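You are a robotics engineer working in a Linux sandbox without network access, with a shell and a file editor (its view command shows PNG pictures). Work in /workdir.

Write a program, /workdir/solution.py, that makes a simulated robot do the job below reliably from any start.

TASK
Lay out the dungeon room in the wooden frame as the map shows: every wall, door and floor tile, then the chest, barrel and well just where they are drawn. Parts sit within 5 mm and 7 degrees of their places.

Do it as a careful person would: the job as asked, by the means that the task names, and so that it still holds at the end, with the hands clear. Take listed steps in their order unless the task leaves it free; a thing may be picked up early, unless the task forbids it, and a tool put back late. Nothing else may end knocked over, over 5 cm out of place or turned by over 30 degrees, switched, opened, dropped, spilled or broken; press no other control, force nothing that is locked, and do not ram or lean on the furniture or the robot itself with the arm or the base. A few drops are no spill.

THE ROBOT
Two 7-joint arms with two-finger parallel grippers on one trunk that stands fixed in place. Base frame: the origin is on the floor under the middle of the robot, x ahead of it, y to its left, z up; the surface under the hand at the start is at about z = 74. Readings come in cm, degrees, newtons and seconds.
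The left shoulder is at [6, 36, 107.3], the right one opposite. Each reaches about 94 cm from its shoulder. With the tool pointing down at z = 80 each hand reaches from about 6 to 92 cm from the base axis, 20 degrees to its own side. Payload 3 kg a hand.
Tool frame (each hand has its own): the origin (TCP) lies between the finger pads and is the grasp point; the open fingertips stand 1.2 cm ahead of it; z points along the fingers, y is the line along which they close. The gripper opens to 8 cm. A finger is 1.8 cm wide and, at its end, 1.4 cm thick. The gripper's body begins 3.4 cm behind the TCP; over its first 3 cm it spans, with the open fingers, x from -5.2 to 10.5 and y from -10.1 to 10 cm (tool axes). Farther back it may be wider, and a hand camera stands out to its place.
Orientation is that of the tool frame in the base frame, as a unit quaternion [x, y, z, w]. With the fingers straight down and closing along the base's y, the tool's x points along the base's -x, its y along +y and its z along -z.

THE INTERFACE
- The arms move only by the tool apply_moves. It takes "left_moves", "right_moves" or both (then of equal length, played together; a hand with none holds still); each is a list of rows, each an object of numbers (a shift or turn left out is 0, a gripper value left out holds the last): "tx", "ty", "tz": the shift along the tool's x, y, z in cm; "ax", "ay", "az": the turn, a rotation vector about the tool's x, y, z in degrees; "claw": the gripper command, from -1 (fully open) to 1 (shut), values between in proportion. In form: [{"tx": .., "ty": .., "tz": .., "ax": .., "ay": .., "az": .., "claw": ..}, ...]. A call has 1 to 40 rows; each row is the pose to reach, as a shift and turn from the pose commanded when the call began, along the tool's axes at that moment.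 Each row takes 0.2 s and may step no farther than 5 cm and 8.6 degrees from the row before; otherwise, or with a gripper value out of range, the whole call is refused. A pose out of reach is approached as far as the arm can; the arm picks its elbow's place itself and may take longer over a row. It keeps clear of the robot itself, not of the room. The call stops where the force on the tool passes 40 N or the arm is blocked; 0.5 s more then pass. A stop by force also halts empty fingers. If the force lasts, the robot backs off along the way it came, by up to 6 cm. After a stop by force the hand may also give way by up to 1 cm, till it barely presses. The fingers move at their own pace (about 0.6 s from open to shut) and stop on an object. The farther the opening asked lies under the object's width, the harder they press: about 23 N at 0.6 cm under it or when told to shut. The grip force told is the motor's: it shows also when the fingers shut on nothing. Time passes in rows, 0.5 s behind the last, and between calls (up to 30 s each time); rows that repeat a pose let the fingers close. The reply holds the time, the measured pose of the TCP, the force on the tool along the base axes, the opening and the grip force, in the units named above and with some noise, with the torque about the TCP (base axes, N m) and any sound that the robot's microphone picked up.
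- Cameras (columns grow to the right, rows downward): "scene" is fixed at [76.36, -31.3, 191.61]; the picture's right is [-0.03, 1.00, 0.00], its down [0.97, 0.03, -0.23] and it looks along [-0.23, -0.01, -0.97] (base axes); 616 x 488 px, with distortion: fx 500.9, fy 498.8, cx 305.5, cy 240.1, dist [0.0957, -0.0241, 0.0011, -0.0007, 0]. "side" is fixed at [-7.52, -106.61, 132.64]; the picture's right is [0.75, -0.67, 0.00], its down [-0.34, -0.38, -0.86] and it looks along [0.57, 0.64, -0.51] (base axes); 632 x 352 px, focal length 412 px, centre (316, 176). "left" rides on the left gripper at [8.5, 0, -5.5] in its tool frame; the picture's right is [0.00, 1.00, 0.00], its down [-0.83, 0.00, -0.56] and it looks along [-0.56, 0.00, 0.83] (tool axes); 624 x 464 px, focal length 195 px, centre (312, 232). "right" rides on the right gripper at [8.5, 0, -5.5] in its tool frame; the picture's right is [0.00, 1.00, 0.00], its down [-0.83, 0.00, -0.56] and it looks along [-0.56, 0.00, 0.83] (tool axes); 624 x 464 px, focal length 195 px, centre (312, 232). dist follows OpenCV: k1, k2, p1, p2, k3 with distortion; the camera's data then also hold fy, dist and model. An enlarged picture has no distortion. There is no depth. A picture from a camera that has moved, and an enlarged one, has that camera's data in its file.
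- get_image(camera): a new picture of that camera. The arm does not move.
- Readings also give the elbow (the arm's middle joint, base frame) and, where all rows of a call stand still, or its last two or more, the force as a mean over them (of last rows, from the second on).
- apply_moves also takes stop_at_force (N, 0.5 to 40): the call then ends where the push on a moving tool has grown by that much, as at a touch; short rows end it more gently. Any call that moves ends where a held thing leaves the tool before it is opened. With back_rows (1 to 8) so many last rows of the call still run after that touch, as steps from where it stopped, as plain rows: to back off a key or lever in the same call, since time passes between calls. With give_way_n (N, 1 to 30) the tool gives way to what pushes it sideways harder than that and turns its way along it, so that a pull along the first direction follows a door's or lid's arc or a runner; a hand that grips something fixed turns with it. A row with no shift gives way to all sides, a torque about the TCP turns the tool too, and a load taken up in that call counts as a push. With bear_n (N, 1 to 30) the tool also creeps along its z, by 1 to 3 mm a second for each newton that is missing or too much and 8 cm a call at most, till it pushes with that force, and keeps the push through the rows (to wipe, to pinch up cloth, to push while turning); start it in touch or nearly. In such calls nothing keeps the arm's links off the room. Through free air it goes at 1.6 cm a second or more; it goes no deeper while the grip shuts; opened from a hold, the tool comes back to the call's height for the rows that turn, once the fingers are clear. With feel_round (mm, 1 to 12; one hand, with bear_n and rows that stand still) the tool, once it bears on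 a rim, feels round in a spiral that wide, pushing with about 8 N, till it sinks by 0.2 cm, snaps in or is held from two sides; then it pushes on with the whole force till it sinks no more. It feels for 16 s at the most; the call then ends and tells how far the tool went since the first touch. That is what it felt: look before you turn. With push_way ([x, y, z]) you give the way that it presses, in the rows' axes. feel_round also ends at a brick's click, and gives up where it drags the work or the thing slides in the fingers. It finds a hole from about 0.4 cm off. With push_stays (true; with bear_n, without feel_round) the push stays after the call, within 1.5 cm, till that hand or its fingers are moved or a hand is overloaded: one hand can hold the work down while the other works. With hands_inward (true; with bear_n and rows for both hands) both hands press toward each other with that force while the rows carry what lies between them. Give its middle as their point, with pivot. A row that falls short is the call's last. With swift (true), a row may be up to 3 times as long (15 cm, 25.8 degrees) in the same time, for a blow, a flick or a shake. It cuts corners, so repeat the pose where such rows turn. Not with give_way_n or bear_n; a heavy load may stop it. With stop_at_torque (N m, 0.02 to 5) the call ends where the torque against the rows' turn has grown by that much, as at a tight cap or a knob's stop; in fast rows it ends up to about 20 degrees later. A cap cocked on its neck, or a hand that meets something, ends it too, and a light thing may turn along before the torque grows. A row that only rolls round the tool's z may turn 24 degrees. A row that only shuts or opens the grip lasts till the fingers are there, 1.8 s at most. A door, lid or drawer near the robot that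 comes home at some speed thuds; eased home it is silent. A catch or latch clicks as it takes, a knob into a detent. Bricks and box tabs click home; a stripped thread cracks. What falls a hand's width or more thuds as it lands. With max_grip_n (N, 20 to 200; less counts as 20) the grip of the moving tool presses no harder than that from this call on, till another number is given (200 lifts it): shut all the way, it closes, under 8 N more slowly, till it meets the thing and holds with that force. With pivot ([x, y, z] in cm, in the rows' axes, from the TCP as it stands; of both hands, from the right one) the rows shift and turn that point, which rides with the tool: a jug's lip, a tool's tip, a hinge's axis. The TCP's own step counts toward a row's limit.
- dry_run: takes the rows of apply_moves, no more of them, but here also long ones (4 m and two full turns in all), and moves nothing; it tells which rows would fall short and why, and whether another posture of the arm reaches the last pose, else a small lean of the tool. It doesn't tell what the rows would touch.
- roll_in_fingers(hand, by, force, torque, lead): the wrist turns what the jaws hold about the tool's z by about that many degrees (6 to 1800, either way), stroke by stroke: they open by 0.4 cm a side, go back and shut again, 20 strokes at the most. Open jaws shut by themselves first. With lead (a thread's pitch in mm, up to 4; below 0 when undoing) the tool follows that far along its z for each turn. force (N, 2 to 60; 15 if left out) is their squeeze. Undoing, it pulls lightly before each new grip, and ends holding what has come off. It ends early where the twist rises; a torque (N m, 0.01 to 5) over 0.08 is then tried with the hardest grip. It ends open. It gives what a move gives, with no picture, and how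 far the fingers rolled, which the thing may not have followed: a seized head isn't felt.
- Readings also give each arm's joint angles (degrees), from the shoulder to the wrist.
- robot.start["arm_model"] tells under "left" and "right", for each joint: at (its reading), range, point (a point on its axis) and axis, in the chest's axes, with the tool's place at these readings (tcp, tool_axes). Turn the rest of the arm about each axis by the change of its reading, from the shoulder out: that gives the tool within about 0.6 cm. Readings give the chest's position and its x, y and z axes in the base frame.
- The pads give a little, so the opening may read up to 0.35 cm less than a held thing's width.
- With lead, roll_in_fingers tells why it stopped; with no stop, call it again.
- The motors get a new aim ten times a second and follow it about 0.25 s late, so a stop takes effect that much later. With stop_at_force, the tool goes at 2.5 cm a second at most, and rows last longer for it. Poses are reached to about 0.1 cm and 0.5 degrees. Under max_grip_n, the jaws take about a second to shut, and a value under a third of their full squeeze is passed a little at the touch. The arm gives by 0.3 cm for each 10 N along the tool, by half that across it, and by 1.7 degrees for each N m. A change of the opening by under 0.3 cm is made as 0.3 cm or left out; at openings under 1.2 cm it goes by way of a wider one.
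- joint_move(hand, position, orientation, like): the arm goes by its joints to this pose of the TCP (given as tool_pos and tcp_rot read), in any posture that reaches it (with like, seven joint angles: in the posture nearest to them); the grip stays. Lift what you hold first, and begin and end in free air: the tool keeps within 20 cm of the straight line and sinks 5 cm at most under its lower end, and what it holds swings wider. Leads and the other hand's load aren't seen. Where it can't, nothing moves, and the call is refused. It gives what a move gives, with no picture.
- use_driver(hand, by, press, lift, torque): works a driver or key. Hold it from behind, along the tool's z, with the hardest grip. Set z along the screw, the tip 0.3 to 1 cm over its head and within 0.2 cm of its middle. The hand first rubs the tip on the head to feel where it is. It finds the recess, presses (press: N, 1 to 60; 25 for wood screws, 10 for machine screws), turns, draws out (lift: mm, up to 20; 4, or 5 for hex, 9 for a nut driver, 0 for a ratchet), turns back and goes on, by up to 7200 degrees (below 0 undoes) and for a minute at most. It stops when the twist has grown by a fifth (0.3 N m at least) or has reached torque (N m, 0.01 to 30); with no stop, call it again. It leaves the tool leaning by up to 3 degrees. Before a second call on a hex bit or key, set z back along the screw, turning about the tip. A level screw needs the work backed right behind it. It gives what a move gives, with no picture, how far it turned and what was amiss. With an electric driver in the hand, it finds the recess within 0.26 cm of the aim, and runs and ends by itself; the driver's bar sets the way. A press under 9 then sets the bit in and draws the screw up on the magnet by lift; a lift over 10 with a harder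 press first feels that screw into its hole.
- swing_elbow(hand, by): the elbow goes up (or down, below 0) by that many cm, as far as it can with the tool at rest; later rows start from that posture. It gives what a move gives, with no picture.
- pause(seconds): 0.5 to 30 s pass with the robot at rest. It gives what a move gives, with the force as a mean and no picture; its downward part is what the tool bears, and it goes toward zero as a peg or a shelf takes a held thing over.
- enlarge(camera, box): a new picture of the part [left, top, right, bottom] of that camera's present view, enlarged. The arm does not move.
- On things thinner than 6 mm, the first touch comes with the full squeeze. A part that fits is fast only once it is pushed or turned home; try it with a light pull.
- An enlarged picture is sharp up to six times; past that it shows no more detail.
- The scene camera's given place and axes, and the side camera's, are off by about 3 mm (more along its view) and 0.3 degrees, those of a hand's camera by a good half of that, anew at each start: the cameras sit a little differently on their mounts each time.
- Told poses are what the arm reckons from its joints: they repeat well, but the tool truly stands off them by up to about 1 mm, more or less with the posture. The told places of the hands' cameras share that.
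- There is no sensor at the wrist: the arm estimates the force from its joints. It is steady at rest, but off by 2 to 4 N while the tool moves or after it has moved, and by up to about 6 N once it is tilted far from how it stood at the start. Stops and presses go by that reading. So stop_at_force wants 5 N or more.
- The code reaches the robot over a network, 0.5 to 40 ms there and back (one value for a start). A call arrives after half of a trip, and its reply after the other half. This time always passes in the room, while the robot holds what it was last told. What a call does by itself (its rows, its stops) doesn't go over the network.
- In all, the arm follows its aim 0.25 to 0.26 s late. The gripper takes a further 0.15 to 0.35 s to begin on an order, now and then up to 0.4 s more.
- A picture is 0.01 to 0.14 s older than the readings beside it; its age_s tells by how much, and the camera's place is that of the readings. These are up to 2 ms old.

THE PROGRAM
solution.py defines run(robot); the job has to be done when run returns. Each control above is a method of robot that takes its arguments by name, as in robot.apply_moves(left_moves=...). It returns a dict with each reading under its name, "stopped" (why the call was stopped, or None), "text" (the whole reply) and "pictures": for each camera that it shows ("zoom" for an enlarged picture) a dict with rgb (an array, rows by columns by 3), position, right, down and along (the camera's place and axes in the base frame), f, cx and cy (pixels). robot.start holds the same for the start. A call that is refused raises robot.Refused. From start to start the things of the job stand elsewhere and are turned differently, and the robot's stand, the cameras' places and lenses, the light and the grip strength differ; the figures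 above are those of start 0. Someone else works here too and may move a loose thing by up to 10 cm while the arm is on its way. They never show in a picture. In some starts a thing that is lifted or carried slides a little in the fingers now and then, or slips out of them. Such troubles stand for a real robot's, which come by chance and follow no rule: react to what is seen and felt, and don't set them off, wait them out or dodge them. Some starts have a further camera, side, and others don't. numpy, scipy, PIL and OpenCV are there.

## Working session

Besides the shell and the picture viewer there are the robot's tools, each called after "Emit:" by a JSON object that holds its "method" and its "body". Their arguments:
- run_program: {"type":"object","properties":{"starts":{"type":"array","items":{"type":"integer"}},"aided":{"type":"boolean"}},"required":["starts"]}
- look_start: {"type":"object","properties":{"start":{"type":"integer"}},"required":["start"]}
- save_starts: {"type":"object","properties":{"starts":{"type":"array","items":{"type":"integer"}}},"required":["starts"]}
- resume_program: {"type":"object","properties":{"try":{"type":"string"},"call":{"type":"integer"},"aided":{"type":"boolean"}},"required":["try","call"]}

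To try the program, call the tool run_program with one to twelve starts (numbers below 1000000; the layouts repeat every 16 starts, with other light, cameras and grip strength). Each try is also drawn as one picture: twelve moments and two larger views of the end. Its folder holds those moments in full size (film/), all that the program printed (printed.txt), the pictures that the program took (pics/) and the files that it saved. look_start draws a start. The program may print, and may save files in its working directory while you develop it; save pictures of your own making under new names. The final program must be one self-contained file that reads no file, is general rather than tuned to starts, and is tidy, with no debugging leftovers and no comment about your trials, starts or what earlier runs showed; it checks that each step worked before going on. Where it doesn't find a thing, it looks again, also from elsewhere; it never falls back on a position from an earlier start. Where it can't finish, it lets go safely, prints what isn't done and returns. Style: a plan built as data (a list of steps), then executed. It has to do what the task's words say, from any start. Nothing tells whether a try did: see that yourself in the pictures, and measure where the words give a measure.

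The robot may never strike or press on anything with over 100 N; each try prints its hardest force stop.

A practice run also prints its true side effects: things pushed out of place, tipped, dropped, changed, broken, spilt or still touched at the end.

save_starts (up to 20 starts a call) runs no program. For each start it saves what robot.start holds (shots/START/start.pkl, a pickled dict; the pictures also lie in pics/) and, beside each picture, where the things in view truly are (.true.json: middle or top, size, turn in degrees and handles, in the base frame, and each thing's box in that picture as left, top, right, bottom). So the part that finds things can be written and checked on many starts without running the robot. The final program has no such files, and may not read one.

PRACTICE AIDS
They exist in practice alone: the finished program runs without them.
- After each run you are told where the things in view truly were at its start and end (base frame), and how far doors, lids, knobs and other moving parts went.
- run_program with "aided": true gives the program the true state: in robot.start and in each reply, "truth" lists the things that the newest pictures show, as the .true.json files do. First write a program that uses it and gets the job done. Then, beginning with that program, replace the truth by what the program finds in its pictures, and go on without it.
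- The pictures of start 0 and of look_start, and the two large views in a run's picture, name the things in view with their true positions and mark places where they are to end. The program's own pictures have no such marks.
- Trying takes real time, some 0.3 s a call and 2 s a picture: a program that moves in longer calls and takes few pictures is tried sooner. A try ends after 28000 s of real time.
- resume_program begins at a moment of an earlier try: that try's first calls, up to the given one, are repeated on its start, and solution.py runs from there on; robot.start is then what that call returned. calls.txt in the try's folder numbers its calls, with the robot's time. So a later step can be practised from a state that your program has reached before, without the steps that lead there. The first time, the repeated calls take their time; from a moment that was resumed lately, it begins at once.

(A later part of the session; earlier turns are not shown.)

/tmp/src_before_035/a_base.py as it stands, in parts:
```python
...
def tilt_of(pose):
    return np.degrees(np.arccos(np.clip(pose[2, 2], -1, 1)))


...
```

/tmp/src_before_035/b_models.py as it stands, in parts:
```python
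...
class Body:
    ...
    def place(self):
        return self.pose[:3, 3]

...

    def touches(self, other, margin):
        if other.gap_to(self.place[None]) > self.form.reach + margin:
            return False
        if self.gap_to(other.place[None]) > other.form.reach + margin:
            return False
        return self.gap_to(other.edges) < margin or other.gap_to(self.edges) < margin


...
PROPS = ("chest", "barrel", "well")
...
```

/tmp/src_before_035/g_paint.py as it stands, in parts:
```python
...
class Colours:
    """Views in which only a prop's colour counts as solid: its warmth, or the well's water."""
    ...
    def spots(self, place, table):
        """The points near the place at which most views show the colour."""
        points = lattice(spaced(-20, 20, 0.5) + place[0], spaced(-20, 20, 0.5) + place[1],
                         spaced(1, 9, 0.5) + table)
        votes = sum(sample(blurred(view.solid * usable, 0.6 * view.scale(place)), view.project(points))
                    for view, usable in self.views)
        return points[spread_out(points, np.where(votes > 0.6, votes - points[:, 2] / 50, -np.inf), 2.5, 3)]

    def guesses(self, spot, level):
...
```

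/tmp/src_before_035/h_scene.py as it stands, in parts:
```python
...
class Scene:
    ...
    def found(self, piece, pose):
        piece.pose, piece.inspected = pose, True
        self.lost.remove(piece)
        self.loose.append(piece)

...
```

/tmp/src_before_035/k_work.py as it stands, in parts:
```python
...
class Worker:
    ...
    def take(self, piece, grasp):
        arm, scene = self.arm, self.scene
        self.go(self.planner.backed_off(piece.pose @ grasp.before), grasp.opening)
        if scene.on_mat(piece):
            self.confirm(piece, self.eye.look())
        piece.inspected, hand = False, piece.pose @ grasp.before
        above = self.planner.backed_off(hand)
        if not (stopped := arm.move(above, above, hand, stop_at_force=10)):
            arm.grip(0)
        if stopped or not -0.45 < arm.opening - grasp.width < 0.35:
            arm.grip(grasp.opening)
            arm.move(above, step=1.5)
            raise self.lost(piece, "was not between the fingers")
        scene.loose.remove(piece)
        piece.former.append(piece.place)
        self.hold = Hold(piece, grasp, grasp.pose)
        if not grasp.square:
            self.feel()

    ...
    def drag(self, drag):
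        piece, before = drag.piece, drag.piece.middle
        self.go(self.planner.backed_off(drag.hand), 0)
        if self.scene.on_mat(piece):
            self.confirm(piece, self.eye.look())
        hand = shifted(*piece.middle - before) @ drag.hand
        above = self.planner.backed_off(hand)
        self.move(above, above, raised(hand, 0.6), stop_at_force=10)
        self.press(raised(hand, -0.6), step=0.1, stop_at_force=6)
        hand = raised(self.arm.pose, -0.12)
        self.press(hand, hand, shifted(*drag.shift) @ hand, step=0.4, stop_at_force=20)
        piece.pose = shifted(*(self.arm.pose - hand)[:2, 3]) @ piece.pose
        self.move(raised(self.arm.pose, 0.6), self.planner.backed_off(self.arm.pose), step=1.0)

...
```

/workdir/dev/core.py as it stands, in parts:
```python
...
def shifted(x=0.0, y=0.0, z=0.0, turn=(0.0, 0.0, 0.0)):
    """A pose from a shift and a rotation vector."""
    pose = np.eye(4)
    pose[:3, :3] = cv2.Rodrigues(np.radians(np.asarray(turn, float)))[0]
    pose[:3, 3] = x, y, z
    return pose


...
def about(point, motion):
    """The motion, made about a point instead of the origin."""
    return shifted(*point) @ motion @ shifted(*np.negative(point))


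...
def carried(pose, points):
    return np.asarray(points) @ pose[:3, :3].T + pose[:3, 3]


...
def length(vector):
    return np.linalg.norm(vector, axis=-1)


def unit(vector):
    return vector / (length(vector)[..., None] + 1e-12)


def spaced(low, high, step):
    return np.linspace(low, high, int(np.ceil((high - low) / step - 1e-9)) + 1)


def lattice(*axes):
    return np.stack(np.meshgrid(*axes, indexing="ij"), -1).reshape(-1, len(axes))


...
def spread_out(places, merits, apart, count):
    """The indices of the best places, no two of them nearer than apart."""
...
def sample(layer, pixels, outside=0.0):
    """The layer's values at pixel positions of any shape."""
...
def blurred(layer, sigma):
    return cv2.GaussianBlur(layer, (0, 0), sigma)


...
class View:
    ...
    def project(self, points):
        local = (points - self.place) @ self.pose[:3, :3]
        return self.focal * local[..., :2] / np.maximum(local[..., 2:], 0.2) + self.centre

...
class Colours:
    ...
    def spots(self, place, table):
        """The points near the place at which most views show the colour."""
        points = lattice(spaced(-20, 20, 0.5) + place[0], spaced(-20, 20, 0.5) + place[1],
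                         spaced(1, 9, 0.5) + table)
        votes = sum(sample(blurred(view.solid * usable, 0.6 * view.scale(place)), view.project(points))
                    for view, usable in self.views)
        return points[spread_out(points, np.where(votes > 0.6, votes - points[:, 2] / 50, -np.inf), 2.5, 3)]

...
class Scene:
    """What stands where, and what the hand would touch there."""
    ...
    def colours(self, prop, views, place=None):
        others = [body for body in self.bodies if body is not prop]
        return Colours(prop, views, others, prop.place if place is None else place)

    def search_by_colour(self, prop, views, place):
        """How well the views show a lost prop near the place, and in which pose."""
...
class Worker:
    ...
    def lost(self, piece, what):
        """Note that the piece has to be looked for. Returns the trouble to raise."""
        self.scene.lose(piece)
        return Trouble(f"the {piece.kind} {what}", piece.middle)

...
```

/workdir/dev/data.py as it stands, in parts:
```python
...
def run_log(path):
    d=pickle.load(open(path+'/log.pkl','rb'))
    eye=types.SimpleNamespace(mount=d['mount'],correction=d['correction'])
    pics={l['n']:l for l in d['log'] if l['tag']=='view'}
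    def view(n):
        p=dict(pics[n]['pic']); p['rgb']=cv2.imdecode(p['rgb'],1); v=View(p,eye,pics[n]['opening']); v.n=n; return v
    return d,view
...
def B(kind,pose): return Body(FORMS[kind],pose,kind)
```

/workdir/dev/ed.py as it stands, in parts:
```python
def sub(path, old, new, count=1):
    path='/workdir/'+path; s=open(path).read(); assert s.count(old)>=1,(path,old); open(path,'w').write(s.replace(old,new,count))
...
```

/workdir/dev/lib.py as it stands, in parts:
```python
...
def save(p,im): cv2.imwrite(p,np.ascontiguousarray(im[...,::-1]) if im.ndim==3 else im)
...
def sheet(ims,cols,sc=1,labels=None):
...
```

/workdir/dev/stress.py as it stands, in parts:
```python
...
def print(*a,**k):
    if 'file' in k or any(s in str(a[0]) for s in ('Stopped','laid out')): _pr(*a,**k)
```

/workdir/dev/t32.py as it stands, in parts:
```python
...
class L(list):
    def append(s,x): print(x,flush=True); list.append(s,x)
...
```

View /workdir/dev/o.png

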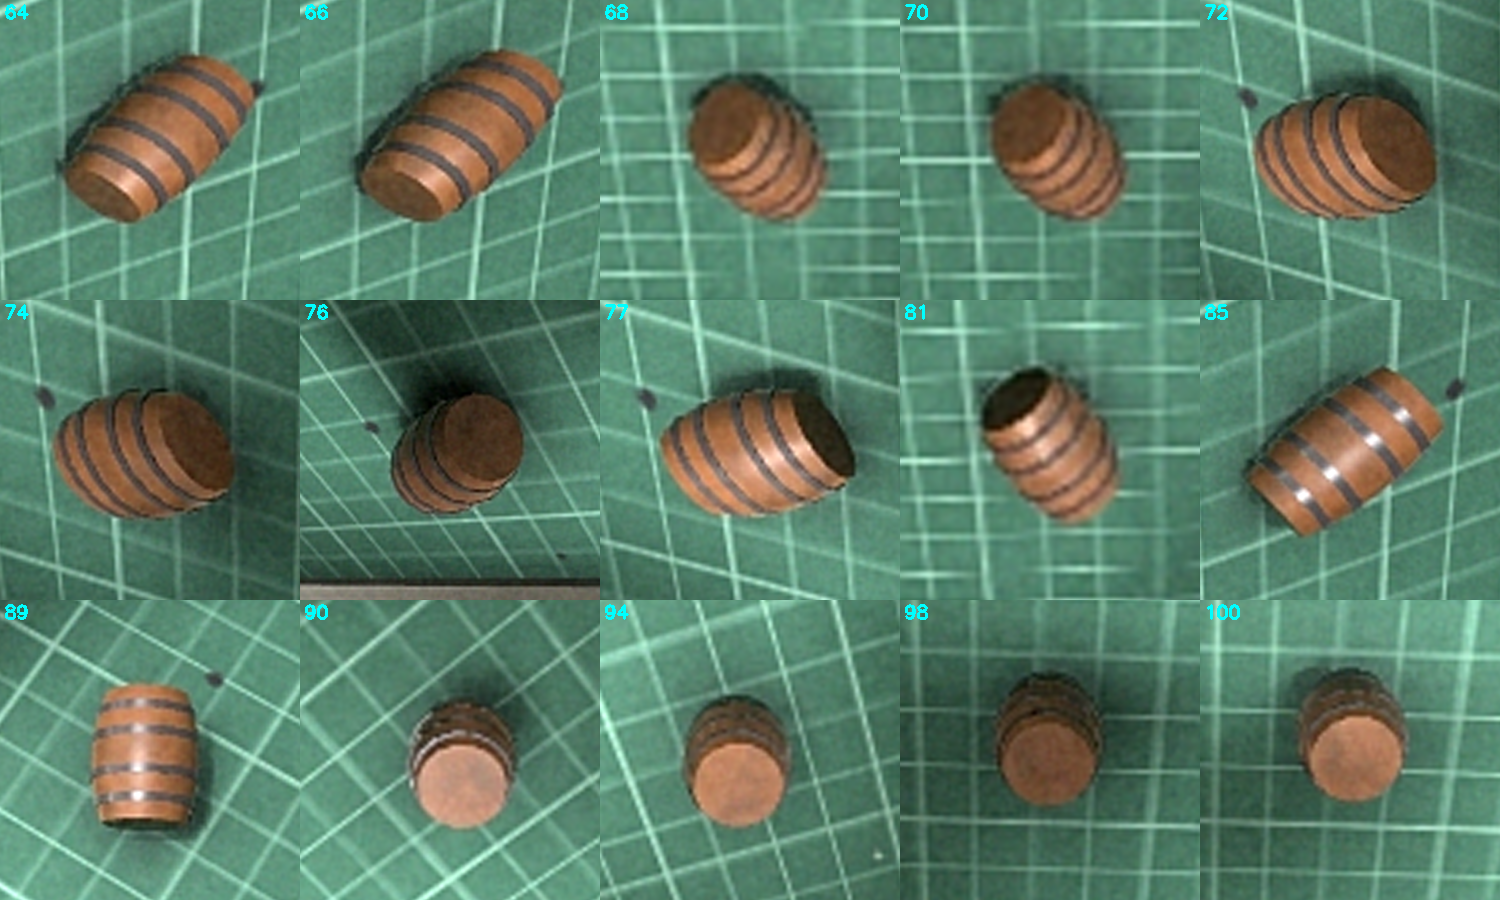

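```bash
cd /workdir; cat src/a_base.py src/d_view.py; cat > dev/t60.py <<'E'
from data import *
d,view=run_log('/workdir/runs/036_start127')
l=[l for l in d['log'] if l['tag']=='revise' and l['views'][0]==90][0]
sc=Scene(d['frame'],d['board']); sc.laid=[B(*x) for x in l['laid']]; sc.loose=[B(*x) for x in l['loose']]; sc.lost=[B(*x) for x in l['lost']]
views=[view(n) for n in l['views']]; p=sc.lost[0]
c=sc.colours(p,views,l['place']); print(c.spots(l['place'],sc.table))
o,pose=sc.search_by_colour(p,views,l['place']); print(o,pose[:3,3],tilt_of(pose))
ims=[]
for v,u in c.views:
    im=v.rgb.copy().astype(float); im[(v.solid*u)>.5]=(255,0,255); im[v.over_mat==0]*=.6; ims.append(im.astype(np.uint8))
lib.save('dev/o.png',lib.sheet(ims,3,1))
E
python dev/t60.py
```

```text
"""Lay out the dungeon room in the wooden frame as the map shows it.

The right hand does the work and its camera does the looking. The program measures the frame,
reads the map, builds a list of steps from it and executes them, checking each one by sight.
Lengths are in cm, angles in degrees, poses are 4 x 4 matrices in the base frame.
"""

import itertools
from collections import Counter
from contextlib import suppress
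from copy import copy
from dataclasses import dataclass, field
from functools import cached_property, lru_cache
from operator import attrgetter, itemgetter

import cv2
import numpy as np
from scipy.ndimage import gaussian_filter1d, grey_closing, maximum_filter1d
from scipy.optimize import least_squares
from scipy.sparse import coo_matrix
from scipy.sparse.csgraph import dijkstra
from scipy.spatial import ConvexHull, KDTree
from scipy.spatial.transform import Rotation


class Trouble(Exception):
    """A step went wrong in a way that a new look and a new attempt may mend."""

    def __init__(self, reason, place=None):
        super().__init__(reason)
        self.place = place      # where things may no longer be as they are thought to be


class Stuck(Exception):
    """The job cannot go on."""


# ---------------------------------------------------------------------------- geometry

UP = np.array([0.0, 0.0, 1.0])
first_item = itemgetter(0)


def shifted(x=0.0, y=0.0, z=0.0, turn=(0.0, 0.0, 0.0)):
    """A pose from a shift and a rotation vector."""
    pose = np.eye(4)
    pose[:3, :3] = cv2.Rodrigues(np.radians(np.asarray(turn, float)))[0]
    pose[:3, 3] = x, y, z
    return pose


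def upright(x=0.0, y=0.0, z=0.0, yaw=0.0):
    return shifted(x, y, z, (0.0, 0.0, yaw))


def raised(pose, height):
    return shifted(z=height) @ pose


def at_height(pose, z):
    return raised(pose, z - pose[2, 3])


def about(point, motion):
    """The motion, made about a point instead of the origin."""
    return shifted(*point) @ motion @ shifted(*np.negative(point))


def inverse(pose):
    back = np.eye(4)
    back[:3, :3] = pose[:3, :3].T
    back[:3, 3] = -pose[:3, 3] @ pose[:3, :3]
    return back


def carried(pose, points):
    return np.asarray(points) @ pose[:3, :3].T + pose[:3, 3]


def turn_of(pose):
    return Rotation.from_matrix(pose[:3, :3]).as_rotvec(degrees=True)


def yaw_of(pose):
    return np.degrees(np.arctan2(pose[1, 0] - pose[0, 1], pose[0, 0] + pose[1, 1]))


def tilt_of(pose):
    return np.degrees(np.arccos(np.clip(pose[2, 2], -1, 1)))


def wrapped(angle, period=360.0):
    return (angle + period / 2) % period - period / 2


def length(vector):
    return np.linalg.norm(vector, axis=-1)


def unit(vector):
    return vector / (length(vector)[..., None] + 1e-12)


def spaced(low, high, step):
    return np.linspace(low, high, int(np.ceil((high - low) / step - 1e-9)) + 1)


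def lattice(*axes):
    return np.stack(np.meshgrid(*axes, indexing="ij"), -1).reshape(-1, len(axes))


def box(xs, ys, zs):
    """A box as its lowest and its highest corner."""
    return np.array([sorted(xs), sorted(ys), sorted(zs)], float).T


def corners(block, bevel=0.0):
    """The vertices of a box whose edges are bevelled."""
    if not bevel:
        return lattice(*block.T)
    insets = [np.outer([1, -1], 1 - axis) * bevel for axis in np.eye(3)]
    return np.vstack([lattice(*(block + inset).T) for inset in insets])


def surface(block, step, faces=1):
    """Points on a box that lie on at least so many of its faces: 2 gives its edges."""
    points = lattice(*(spaced(low, high, step) for low, high in block.T))
    return points[(np.isclose(points, block[0]) | np.isclose(points, block[1])).sum(1) >= faces]


def grown(block, margin):
    return block + np.array([[-margin], [margin]])


def gaps_to_boxes(points, blocks):
    """The distance from each point to the nearest box; negative inside."""
    beyond = np.maximum(blocks[:, None, 0] - points, points - blocks[:, None, 1])
    return (length(np.maximum(beyond, 0)) + np.minimum(beyond.max(-1), 0)).min(0)


def joined(lists):
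    return list(itertools.chain.from_iterable(lists))


def spread_out(places, merits, apart, count):
    """The indices of the best places, no two of them nearer than apart."""
    merits, best = np.array(merits, float), []
    while len(best) < count and merits.max(initial=-np.inf) > -np.inf:
        best.append(merits.argmax())
        merits[length(places - places[best[-1]]) < apart] = -np.inf
    return best


def revolved(profile):
    angles = np.radians(np.arange(0, 360, 15))
    return np.array([(r * np.cos(a), r * np.sin(a), z) for r, z in profile for a in angles])


# ---------------------------------------------------------------------------- pictures

def sample(layer, pixels, outside=0.0):
    """The layer's values at pixel positions of any shape."""
    flat = np.asarray(pixels, np.float32).reshape(-1, 2)
    padded = np.zeros((-(-max(len(flat), 1) // 1024) * 1024, 2), np.float32)
    padded[:len(flat)] = np.clip(flat, -1e4, 1e4)
    values = cv2.remap(layer, padded.reshape(-1, 1024, 2), None, cv2.INTER_LINEAR,
                       borderValue=(outside,) * 3)
    values = values.reshape(-1, *layer.shape[2:])[:len(flat)]
    return values.reshape(np.shape(pixels)[:-1] + layer.shape[2:])


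def blurred(layer, sigma):
    return cv2.GaussianBlur(layer, (0, 0), sigma)


def disc(radius):
    return cv2.getStructuringElement(cv2.MORPH_ELLIPSE, (2 * int(radius) + 1,) * 2)


def blobs(mask, least_area):
    """The connected parts of a mask, largest first."""
    count, labels, stats, _ = cv2.connectedComponentsWithStats(mask.astype(np.uint8))
    order = sorted(range(1, count), key=lambda label: -stats[label, 4])
    return [labels == label for label in order if stats[label, 4] >= least_area]


def camera_pose(picture):
    pose = np.eye(4)
    pose[:3] = np.column_stack([picture[key] for key in ("right", "down", "along", "position")])
    return pose


class View:
    """A picture of the hand camera, with the geometry to measure in it."""

    def __init__(self, picture, eye, opening):
        self.rgb = np.asarray(picture["rgb"], np.float32)
        self.size = np.array(self.rgb.shape[1::-1])
        self.focal = picture["f"]
        self.centre = np.array([picture["cx"], picture["cy"]]) - 0.5
        self.told = camera_pose(picture)
        self.hand = self.told @ inverse(eye.mount)
        self.pose = self.told @ eye.correction
        self.opening = opening

    @property
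    def place(self):
        return self.pose[:3, 3]

    def depth(self, points):
        return (points - self.place) @ self.pose[:3, 2]

    def project(self, points):
        local = (points - self.place) @ self.pose[:3, :3]
        return self.focal * local[..., :2] / np.maximum(local[..., 2:], 0.2) + self.centre

    def rays(self, pixels):
        return np.insert((pixels - self.centre) / self.focal, 2, 1.0, axis=-1) @ self.pose[:3, :3].T

    def on_level(self, pixels, z):
        rays = self.rays(pixels)
        return self.place + rays * ((z - self.place[2]) / np.minimum(rays[..., 2:], -0.02))

    def scale(self, point):
        """Pixels per cm at this point."""
        return self.focal / max(self.depth(point), 1.0)

    def shows(self, point):
        return self.depth(point) > 3 and (np.abs(self.project(point) / self.size - 0.5) < 0.52).all()

    def cover(self, solids):
        """The mask of the pixels on which these convex bodies lie."""
        mask = np.zeros(self.rgb.shape[:2], np.uint8)
        for solid in solids:
            if (self.depth(solid) > 0.2).any():
                hull = cv2.convexHull(self.project(solid).astype(np.float32))
                cv2.fillConvexPoly(mask, np.round(hull * 16).astype(np.int32), 1, shift=4)
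        return mask

    @cached_property
    def clear(self):
        """1 where the hand does not hide the scene."""
        parts = finger_boxes(self.opening) + [box((-2.1, 2.1), (-10.2, 10.2), (-7.0, -3.4))]
        hidden = self.cover([carried(self.hand, corners(grown(part, 0.15))) for part in parts])
        return 1 - hidden.astype(np.float32)

    @cached_property
    def logs(self):
        return np.log(blurred(self.rgb, 0.8) + 6).transpose(2, 0, 1).copy()

    @cached_property
    def solid(self):
        """0 on the green mat and 1 on anything else, with soft edges."""
        red, green, blue = self.logs
        greenness = green - (red + blue) / 2
        likely = (greenness > 0.15) & (green - red > 0.22)
        level = np.median(greenness[likely]) if likely.mean() > 0.05 else 0.29
        margin = np.minimum.reduce([greenness - level + 0.14, 0.7 * (green - red - 0.14),
                                    green - blue + 0.02])
        solid = np.clip(0.5 - margin / 0.2, 0, 1).astype(np.float32)
        count, labels, stats, _ = cv2.connectedComponentsWithStats((solid < 0.5).astype(np.uint8),
                                                                   connectivity=4)
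        # Doors are dark green, so dark green islands count as solid.
        shade = np.bincount(labels.ravel(), green.ravel(), count) / np.maximum(stats[:, 4], 1)
        small = stats[:, 4] < 0.06 * solid.size
        islands = (small & (shade < np.log(50))) | (stats[:, 4] < 25)
        islands[0] = False
        solid[cv2.dilate(islands[labels].astype(np.uint8), disc(1)) > 0] = 1
        return solid

    @cached_property
    def evidence(self):
        """1 well inside a thing, -3 well out on the mat and 0 along the edges between."""
        solid = np.uint8(self.solid > 0.5)
        return cv2.erode(solid, disc(1)) - 3.0 * cv2.erode(1 - solid, disc(2)).astype(np.float32)

    @cached_property
    def over_mat(self):
        """1 within the outline of the mat."""
        mask = np.zeros(self.solid.shape, np.uint8)
        mat = cv2.morphologyEx((self.solid < 0.2).astype(np.uint8), cv2.MORPH_OPEN, disc(4))
        parts = blobs(mat, 0.01 * mat.size)
        if parts:
            cv2.fillConvexPoly(mask, cv2.convexHull(cv2.findNonZero(np.uint8(sum(parts)))), 1)
        return cv2.erode(mask, disc(2))

    def across(self, layer, pixels, normals, reach):
        """Profiles of a layer through the pixels, along their normals, in half pixels."""
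        steps = np.arange(-np.ceil(reach), np.ceil(reach) + 0.1, 0.5)
        return steps, sample(layer, pixels[:, None] + steps[:, None] * normals[:, None], np.nan)


class Eye:
    """The camera on a hand. Its told pose is a little off; correction makes up for that."""

    def __init__(self, robot, arm):
        self.robot, self.arm = robot, arm
        self.whole = robot.start["pictures"][arm.hand]
        self.mount = inverse(arm.pose) @ camera_pose(self.whole)
        self.correction = np.eye(4)

    def look(self, points=None):
        """A picture, enlarged to the given points or to all that lies beyond the fingers."""
        size = np.array(self.whole["rgb"].shape[1::-1])
        if points is None:
            low, high = size * (0.165, 0.0), size * (0.835, 0.67)
        else:
            local = carried(inverse(self.arm.pose @ self.mount), points)
            pixels = self.whole["f"] * local[:, :2] / np.maximum(local[:, 2:], 0.2)
            pixels += self.whole["cx"], self.whole["cy"]
            half = size / 2 * np.clip((np.ptp(pixels, axis=0) / size).max(), 1 / 6, 1)
            middle = np.clip((pixels.min(0) + pixels.max(0)) / 2, half, size - half)
            low, high = middle - half, middle + half
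        bounds = np.round(np.r_[low, high]).astype(int).tolist()
        reply = self.robot.enlarge(camera=self.arm.hand, box=bounds)
        view = View(reply["pictures"]["zoom"], self, self.arm.opening)
        self.arm.agree_with(view.hand)
        return view

[[39.32496689 27.96675357 76.12876926]
 [43.32496689 26.46675357 77.62876926]
 [40.82496689 26.46675357 77.62876926]]
0.6227872366090559 [41.90605871 28.57942409 75.19876926] 89.99999999990999
```

View /workdir/dev/o.png

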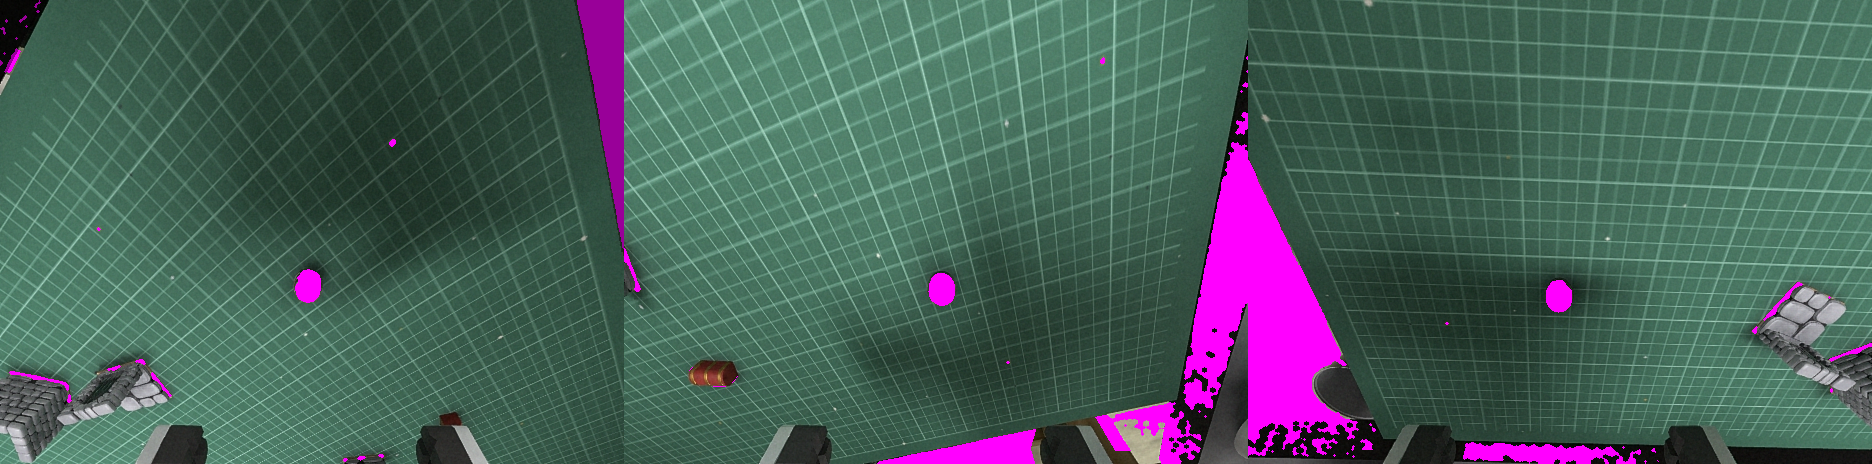

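```bash
cd /workdir; cat > dev/t61.py <<'E'
import os; os.environ['OMP_NUM_THREADS']=os.environ['OPENBLAS_NUM_THREADS']='1'
from data import *
cv2.setNumThreads(1)
def old_spots(self, place, table):
    points = lattice(spaced(-20, 20, 0.5) + place[0], spaced(-20, 20, 0.5) + place[1], spaced(1, 9, 0.5) + table)
    votes = sum(sample(blurred(view.solid * usable, 0.6 * view.scale(place)), view.project(points)) for view, usable in self.views)
    return points[spread_out(points, np.where(votes > 0.6, votes - points[:, 2] / 50, -np.inf), 2.5, 3)]
new_spots=Colours.spots
n=0
for path in sorted(glob.glob('/workdir/runs/'+sys.argv[1]+'*'))[int(sys.argv[2])::2]:
    if not os.path.exists(path+'/log.pkl'): continue
    d,view=run_log(path)
    L=[l for l in d['log'] if l['tag']=='revise' and any(k in PROPS for k,_ in l['lost'])]
    for i,l in enumerate(L):
        if len(l['laid'])==16 and len(l['lost'])==3 and n%4: n+=1; continue
        n+=1
        sc=Scene(d['frame'],d['board']); sc.laid=[B(*x) for x in l['laid']]; sc.loose=[B(*x) for x in l['loose']]; sc.lost=[B(*x) for x in l['lost']]
        views=[view(n) for n in l['views']]
        for p in sc.lost:
            if p.kind not in PROPS: continue
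            R=[]
            for f in (old_spots,new_spots):
                Colours.spots=f; R.append(sc.search_by_colour(p,views,l['place']))
            (a,pa),(b,pb)=R
            if abs(a-b)>.04 or (pa is not None and pb is not None and length(Body(p.form,pa).middle-Body(p.form,pb).middle)>.3):
                print(path[14:],l['views'][0],p.kind,*[(round(o,2),q is not None and (q[:3,3].round(1),round(tilt_of(q)))) for o,q in R],flush=True)
print(n,'cases')
E
cat > /tmp/e.py <<'E'
import sys; sys.path.insert(0,'dev')
from ed import sub
sub('src/g_paint.py','''        """The points near the place at which most views show the colour."""
''','''        """The points near the place at which most views show a small patch of the colour."""
        def patches(view, usable):
            shown, scale = view.solid * usable, view.scale(place)
            wide = cv2.morphologyEx(view.solid, cv2.MORPH_OPEN, np.ones((int(4.5 * scale),) * 2))
            return blurred(shown * (1 - wide), 0.6 * scale)

''')
sub('src/g_paint.py','''        votes = sum(sample(blurred(view.solid * usable, 0.6 * view.scale(place)), view.project(points))
                    for view, usable in self.views)
        return points[spread_out(points, np.where(votes > 0.6, votes - points[:, 2] / 50, -np.inf), 2.5, 3)]
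''','''        votes = sum(sample(patches(view, usable), view.project(points)) for view, usable in self.views)
        merits = votes - points[:, 2] / 50 - length((points - place)[:, :2]) / 30
        return points[spread_out(points, np.where(votes > 0.6, merits, -np.inf), 2.5, 3)]
''')
sub('src/h_scene.py','''        piece.pose, piece.inspected = pose, True
''','''        if not piece.form.has_top and piece.former and tilt_of(pose) > 45:
            pose = piece.as_fallen(pose)
        piece.pose, piece.inspected = pose, True
''')
sub('src/b_models.py','''    def touches(self, other, margin):''','''    def as_fallen(self, pose):
        """The lying pose or its twin, so that the top lies as before, or else the way that it has travelled."""
        way = self.pose[:3, 2] + unit(carried(pose, self.form.middle) - self.former[-1]) / 2
        return pose if pose[:3, 2] @ way > 0 else pose @ about(self.form.middle, shifted(turn=(180, 0, 0)))

    def touches(self, other, margin):''')
sub('src/k_work.py','''        piece.pose = shifted(*(self.arm.pose - hand)[:2, 3]) @ piece.pose
''','''        piece.former.append(piece.place)
        piece.pose = shifted(*(self.arm.pose - hand)[:2, 3]) @ piece.pose
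''')
E
python /tmp/e.py; python dev/t60.py; (timeout 560 python dev/t61.py "03[2-6]" 0 > /tmp/a.txt 2>&1 & timeout 560 python dev/t61.py "03[2-6]" 1 >/tmp/b.txt 2>&1; wait); cat /tmp/a.txt /tmp/b.txt
```

```text
[[39.82496689  7.96675357 75.62876926]
 [45.32496689 26.96675357 76.62876926]
 [42.82496689 26.96675357 77.12876926]]
0.8863294106783389 [39.80419844  7.99242537 74.12876926] 0.0
035_start111 78 barrel (np.float64(0.49), (array([40.5, 28.4, 75.2]), 90)) (np.float64(0.88), (array([39.5,  7.8, 74.1]), 0))
036_start127 90 barrel (np.float64(0.62), (array([41.9, 28.6, 75.2]), 90)) (np.float64(0.89), (array([39.8,  8. , 74.1]), 0))
29 cases
27 cases
```

```bash
cd /workdir; cat dev/sim.py; ls dev | tr '\n' ' '
```

```text
# offline planning simulator: perfect sight, modelled reach, random drops and shifts
import os; os.environ['OMP_NUM_THREADS']=os.environ['OPENBLAS_NUM_THREADS']='1'
from t48 import *
import core, traceback
cv2.setNumThreads(1)
LOG=[]
def L(*a): LOG.append(' '.join(map(str,a)))
def _q(T): return f'({T[0,3]:.1f},{T[1,3]:.1f},{T[2,3]:.1f} y{yaw_of(T):.0f} t{tilt_of(T):.0f})'
class Refused(Exception): pass
class FakeArm(Arm):
    wound=False
    def __init__(s,shoulder):
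        s.shoulder=shoulder; s.home=hand_pose(s.around(45,0,104)); s.pose=s.home; s.opening=8.; s.dropped=False; s.robot=types.SimpleNamespace(Refused=Refused); s.width=None
    def reaches(s,*g): return min(map(s.leeway,s.path(s.pose,g,9,15)))>-1.4
    def move(s,*goals,opening=None,step=4.5,**o):
        if opening is not None: s.opening=opening
        for g in goals:
            if s.leeway(g)<-1.0 and ('stop_at_force' in o or g is goals[-1]): L('  SHORT',g[:3,3].round(1),s.angles(g).round(),round(s.leeway(g),1)); return 'the hand fell short'
            s.pose=g
    def grip(s,o): s.opening=o or s.width
    def square_elbow(s): pass
class FakeColours:
    views=None
    def overlap(s,*a): return 1
    def fitted(s,p): return 1,p
class FakeSkin(Skin):
    def __init__(s,*a): pass
core.Skin=FakeSkin
Scene.colours=lambda *a:FakeColours()
def stable(form):
    out=[]
    for r in form.rests:
        b=Body(form,r); e=b.edges; low=e[e[:,2]<0.05,:2]; m=b.middle[:2]
        try: ok=(ConvexHull(low).equations@np.r_[m,1]).max()<-0.15
        except Exception: ok=False
        if ok: out.append(r)
    return out
STABLE={f:stable(f) for f in set(FORMS.values())}
def collides(sc,b,margin=0.0):
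    pts=carried(b.pose,b.form.faces[0]); pts=pts[pts[:,2]>b.bottom+.1]
    return any(o.gap_to(pts)<margin for o in sc.bodies if o is not b)
def drop(sc,p,rng):
    at=p.middle[:2]
    for k in range(400):
        rests=STABLE[p.form]; rest=rests[0] if rng.random()<.25 else rests[rng.integers(len(rests))]
        b=Body(p.form,upright(yaw=rng.uniform(0,360))@rest); xy=at+rng.normal(0,2+k/50,2)
        z=sc.level_under(np.r_[xy,sc.table+2.2])
        if min(abs(z-l) for l in (sc.table,sc.frame.place[2],sc.frame.place[2]+PAVING))>.05: continue
        z=min((sc.table,sc.frame.place[2],sc.frame.place[2]+PAVING),key=lambda l:abs(l-z))
        b.pose=shifted(*xy-b.middle[:2],z-b.bottom)@b.pose
        if not collides(sc,b): p.pose=b.pose; return
    raise RuntimeError('no room')
class FakeWorker(Worker):
    def confirm(s,*a): pass
    def lost(s,p,what):
        if 'cannot be taken' in what: raise Stuck(f'{p.kind} {_q(p.pose)} {what} frame {s.scene.frame.place.round()} board {s.scene.board.place.round()}')
        return Worker.lost(s,p,what)
    def close_up(s,*a): pass
    def watch(s): pass
    def find_again(s,*a): pass
    def memorise(s): s.hold.hand=inverse(s.hold.piece.pose)@s.arm.pose
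    def take(s,piece,grasp):
        s.arm.width=grasp.width; Worker.take(s,piece,grasp)
    def press(s,*goals,**o):
        r=Worker.press(s,*goals,**o); return r
    def carry_out(s,m):
        a=s.arm; L(' MOVE',m.piece.kind,_q(m.piece.pose),'hand',a.angles(m.piece.pose@m.grasp.pose).round(),'->',_q(m.way.poses[-1]),a.angles(m.way.poses[-1]@m.grasp.pose).round(),'' if m.way.precise else 'ASIDE'); s.moves+=1
        Worker.carry_out(s,m)
    def drag(s,d):
        L(' DRAG',d.piece.kind,_q(d.piece.pose),d.shift.round(1)); s.moves+=1; Worker.drag(s,d)
    def go(s,goal,opening=None):
        if s.hold and s.rng.random()<(s.p_drop if s.hold.piece not in s.dropped else 0.08):
            poses=s.route(goal); k=s.rng.integers(len(poses)); s.move(*poses[:k+1]); p=s.hold.piece; s.hold=None; s.dropped.add(p)
            drop(s.scene,p,s.rng); L('  DROPPED',p.kind,_q(p.pose)); raise s.lost(p,'slipped')
        Worker.go(s,goal,opening)
    def inspect(s,place):
        arm=s.arm; bearing=arm.bearing(place); radius=np.clip(length((place-arm.shoulder)[:2]),34,70); n=0
        for turn in (-90,20,130):
            n+=bool(s.look_from(hand_pose(arm.around(radius-back,bearing,s.scene.table+16+up),bearing+turn) for back,up in ((0,0),(3,1),(6,2),(10,4),(15,6))))
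        if n<2: L('  FEW VIEWS',n,place)
        s.refind()
    def refind(s):
        sc=s.scene
        for p in list(sc.lost):
            pose=p.pose
            if abs(p.bottom-sc.table)<.5:
                rest=max(STABLE[p.form],key=lambda r:r[2,:3]@pose[2,:3])
                if p.form.period or abs(rest[2,2])>.9 or True:
                    b=Body(p.form,upright(yaw=yaw_of(pose@inverse(rest)))@rest); pose=shifted(*(p.middle-b.middle)[:2],sc.table-b.bottom)@b.pose
            sc.found(p,pose)
def scenario(seed,p_drop,verbose=False):
    rng=np.random.default_rng(seed); LOG.clear()
    n=80+seed%16+(16 if seed%16<4 and rng.random()<.5 else 0); run=('028' if n<90 else '032')+f'_start{n}'
    for k in range(1,6):
        d=snap(run,k); sc=d['job']['scene']
        for p in sc.bodies: p.former=[]
        if len(sc.loose)==19 and all(p.kind for p in sc.loose) and not sc.astray(): break
    for p in rng.choice(sc.loose,rng.integers(0,5),replace=False):
        for _ in range(100):
            b=Body(p.form,shifted(*rng.uniform(3,10)*upright(yaw=rng.uniform(0,360))[:2,0])@p.pose@upright(yaw=rng.normal(0,15)))
            was=p.pose; p.pose=b.pose
            if not collides(sc,p,.3) and length((p.place-d['shoulder'])[:2])<max(82,length((was[:3,3]-d['shoulder'])[:2])) and p.place[0]>24: break
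            p.pose=was
    w=FakeWorker(FakeArm(d['shoulder']),types.SimpleNamespace(look=lambda *a:1),sc); w.rng,w.p_drop,w.dropped,w.moves=rng,p_drop,set(),0
    job=Job(w,d['job']['plan']); job.actions[Survey]=lambda s:w.refind()
    core.print=lambda *a:L('TROUBLE',*a); t=time.time()
    try: job.execute(); res='ok'
    except Stuck as e: res='STUCK '+str(e)
    except Exception: res='CRASH'; L(traceback.format_exc())
    odd=Counter(l.split(': ')[-1] for l in LOG if l.startswith('TROUBLE') and not any(x in l for x in('slipped','let go on')))
    open(f'/tmp/sim/{seed}.txt','w').write('\n'.join(LOG))
    print(seed,run[4:],res,'moves',w.moves,'drops',sum('DROPPED' in l for l in LOG),'most tries',max((v,str(k[0])) for k,v in job.attempts.items() if not isinstance(k[0],Recover)),'%.0fs'%(time.time()-t),dict(odd),flush=True)
if __name__=='__main__':
    os.makedirs('/tmp/sim',exist_ok=True)
    seeds=eval(sys.argv[1])
    for seed in seeds: scenario(seed,float(sys.argv[2]))
a.png a.txt b.png b.txt cache0.pkl cache10.pkl cache12.pkl cache13.pkl cache14.pkl cache2.pkl cache6.pkl cache8.pkl cal0.npy collect.py core.py data.py ed.py full1.pkl full10.pkl full11.pkl full15.pkl full3.pkl full4.pkl full5.pkl full7.pkl full8.pkl full9.pkl head.py hook.py hookA.py hookB.py hookC.py lib.py m0.png m1.png m2.png m3.png mk.sh mkhook.py mont.py o.png reliefs.pkl resume.py sheet.py sim.py small small.pkl stats.py stats2.py stress.py t1.py t10.py t11.py t12.py t13.py t14.py t15.py t16.py t17.py t18.py t19.py t2.py t20.py t21.py t22.py t23.py t24.py t25.py t26.py t27.py t28.py t29.py t3.py t30.py t31.py t32.py t33.py t34.py t35.py t36.py t37.py t38.py t39.py t4.py t40.py t41.py t42.py t43.py t44.py t45.py t46.py t47.py t48.py t49.py t5.py t50.py t51.py t52.py t53.py t54.py t55.py t56.py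 t57.py t58.py t59.py t6.py t60.py t61.py t7.py t8.py t9.py tile.py wrap.py 
```

```bash
cd /workdir; cat src/j_plan.py
```

```text
# ---------------------------------------------------------------------------- the plan

PITCH = TILE - 0.02         # tiles are laid edge to edge about the middle of the frame
FINGER_ROOM = 2.2           # the last floor tile is set down this far out, then pushed home
IN_PLACE = (0.38, 0.3, 5.5)  # how far off its place a piece may seem: sideways, upward, turned


class Step:
    patience = 10               # how often it is tried before the job is given up


@dataclass(frozen=True)
class Recover(Step):
    """Empty the hand and look closely wherever something went wrong."""
    patience = 30

    def __str__(self):
        return "recovering"


@dataclass(frozen=True)
class Survey(Step):
    """Find the pieces on the mat."""
    patience = 4

    def __str__(self):
        return "finding the pieces"


@dataclass(frozen=True)
class Tidy(Step):
    """Stand the pieces that have fallen on the mat again."""
    patience = 16

    def __str__(self):
        return "picking up what fell"


@dataclass(frozen=True)
class KeepInReach(Step):
    """Move a prop if the finished walls would stand in the way of taking it."""
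    kind: str

    def __str__(self):
        return f"keeping the {self.kind} in reach"


@dataclass(frozen=True)
class Lay(Step):
    """Put a piece of this kind at (x, y, z, yaw) of the frame."""
    kind: str
    place: tuple
    outward: tuple = (0, 0)     # from where a tile comes up against those before it
    aside: tuple = (0.0, 0.0)   # how far off its place it is set down, to be pushed from there

    def __str__(self):
        return f"the {self.kind} at ({self.place[0]:.1f}, {self.place[1]:.1f})"


@dataclass(frozen=True)
class Push(Step):
    """Slide a floor tile home if it lies off its place or rides on a neighbour."""
    lay: Lay

    def __str__(self):
        return f"pushing {self.lay} home"


@dataclass(frozen=True)
class Check(Step):
    """Look over all that has been laid so far."""
    what: str

    def __str__(self):
        return f"checking {self.what}"


def tile_at(drawing, row, column, aside=(0.0, 0.0)):
    """The step that lays the tile of one cell."""
    middle = np.array([row, column]) - (CELLS - 1) / 2
    border = np.where(np.abs(middle) > CELLS / 2 - 1, np.sign(middle), 0)
    door = (row, column) in drawing.doors
    facing = np.degrees(np.arctan2(border[1], border[0]))
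    if border.all():
        kind, yaw = "door corner" if door else "corner", facing - 135
    elif border.any():
        kind, yaw = "door" if door else "wall", facing - 90
    else:
        kind, yaw = "grate" if (row, column) in drawing.grates else "flagstone", 0.0
    return Lay(kind, (*middle * PITCH, 0.0, yaw), tuple(np.sign(middle)), aside)


def build_plan(drawing):
    """Floor first, while the fingers still fit beside it; then sides, corners and props."""
    floor = [(2, 2), (2, 1), (1, 2), (1, 1, (0.0, -FINGER_ROOM))]
    sides = [(3, 1), (3, 2), (2, 0), (1, 0), (2, 3), (1, 3), (0, 1), (0, 2)]
    corner_cells = [(3, 0), (3, 3), (0, 0), (0, 3)]
    return [Recover(), Survey(), Tidy(),
            *joined((lay, Push(lay)) for lay in (tile_at(drawing, *cell) for cell in floor)),
            Check("the floor"),
            *(KeepInReach(kind) for kind in PROPS),
            *(tile_at(drawing, *cell) for cell in sides + corner_cells),
            Check("the walls"),
            *(Lay(kind, (x, y, PAVING, yaw)) for kind in PROPS for x, y, yaw in [drawing.props[kind]]),
            Check("the room")]


def ways_in(step, scene):
    """The ways to bring a piece into the frame: from outside, low, and against its neighbours."""
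    def out(pose, offset):
        return shifted(*scene.frame.pose[:3, :2] @ offset) @ pose

    def tipped(pose, rise, angle):
        return raised(pose, rise) @ about((0, -HALF, 0), shifted(turn=(angle, 0, 0)))

    form, outward = FORMS[step.kind], np.array(step.outward, float)
    offsets = [(2.0, 2.0), (0.45, 2.0), (2.0, 0.45)] if form in (STRAIGHT, CORNER) else []
    ways = []
    for turn in range(0, 360, form.period or 90):
        place = out(scene.in_frame(step.place), step.aside) @ upright(yaw=turn)
        if form is STRAIGHT:
            # Tipped inward, its floor meets the tiles inside while its wall still clears the rim.
            ends = [(tipped(place, 0.5, max(angle, 5)), tipped(place, 0, angle), angle / 4)
                    for angle in (0, 2.5, 5, 8)]
        else:
            # A corner skims the rim, so that its floor pushes its neighbours instead of landing on them.
            ends = [(raised(place, RIM + 0.07 if form is CORNER else 0.35), place, 0.0)]
        for (low, last, cost), offset in itertools.product(
                ends, offsets + [(0.45, 0.45), (0.45, 0.0), (0.0, 0.45), (0.0, 0.0)]):
            far = out(at_height(low, place[2, 3] + RIM + HEADROOM + 0.1), outward * offset)
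            near = out(low, outward * np.minimum(offset, 0.45))
            inner = carried(near, form.probes + 0.3 * np.sign(form.probes) * (1, 1, 0))
            if all(piece.gap_to(inner) > -0.12 for piece in scene.laid):
                ways.append(Way([far, near, low, last], cost + (4 - sum(offset)) / 5 + 2 * offset.count(0),
                                out(np.eye(4), outward)[:3, 3], place[2, 3]))
    return ways
```

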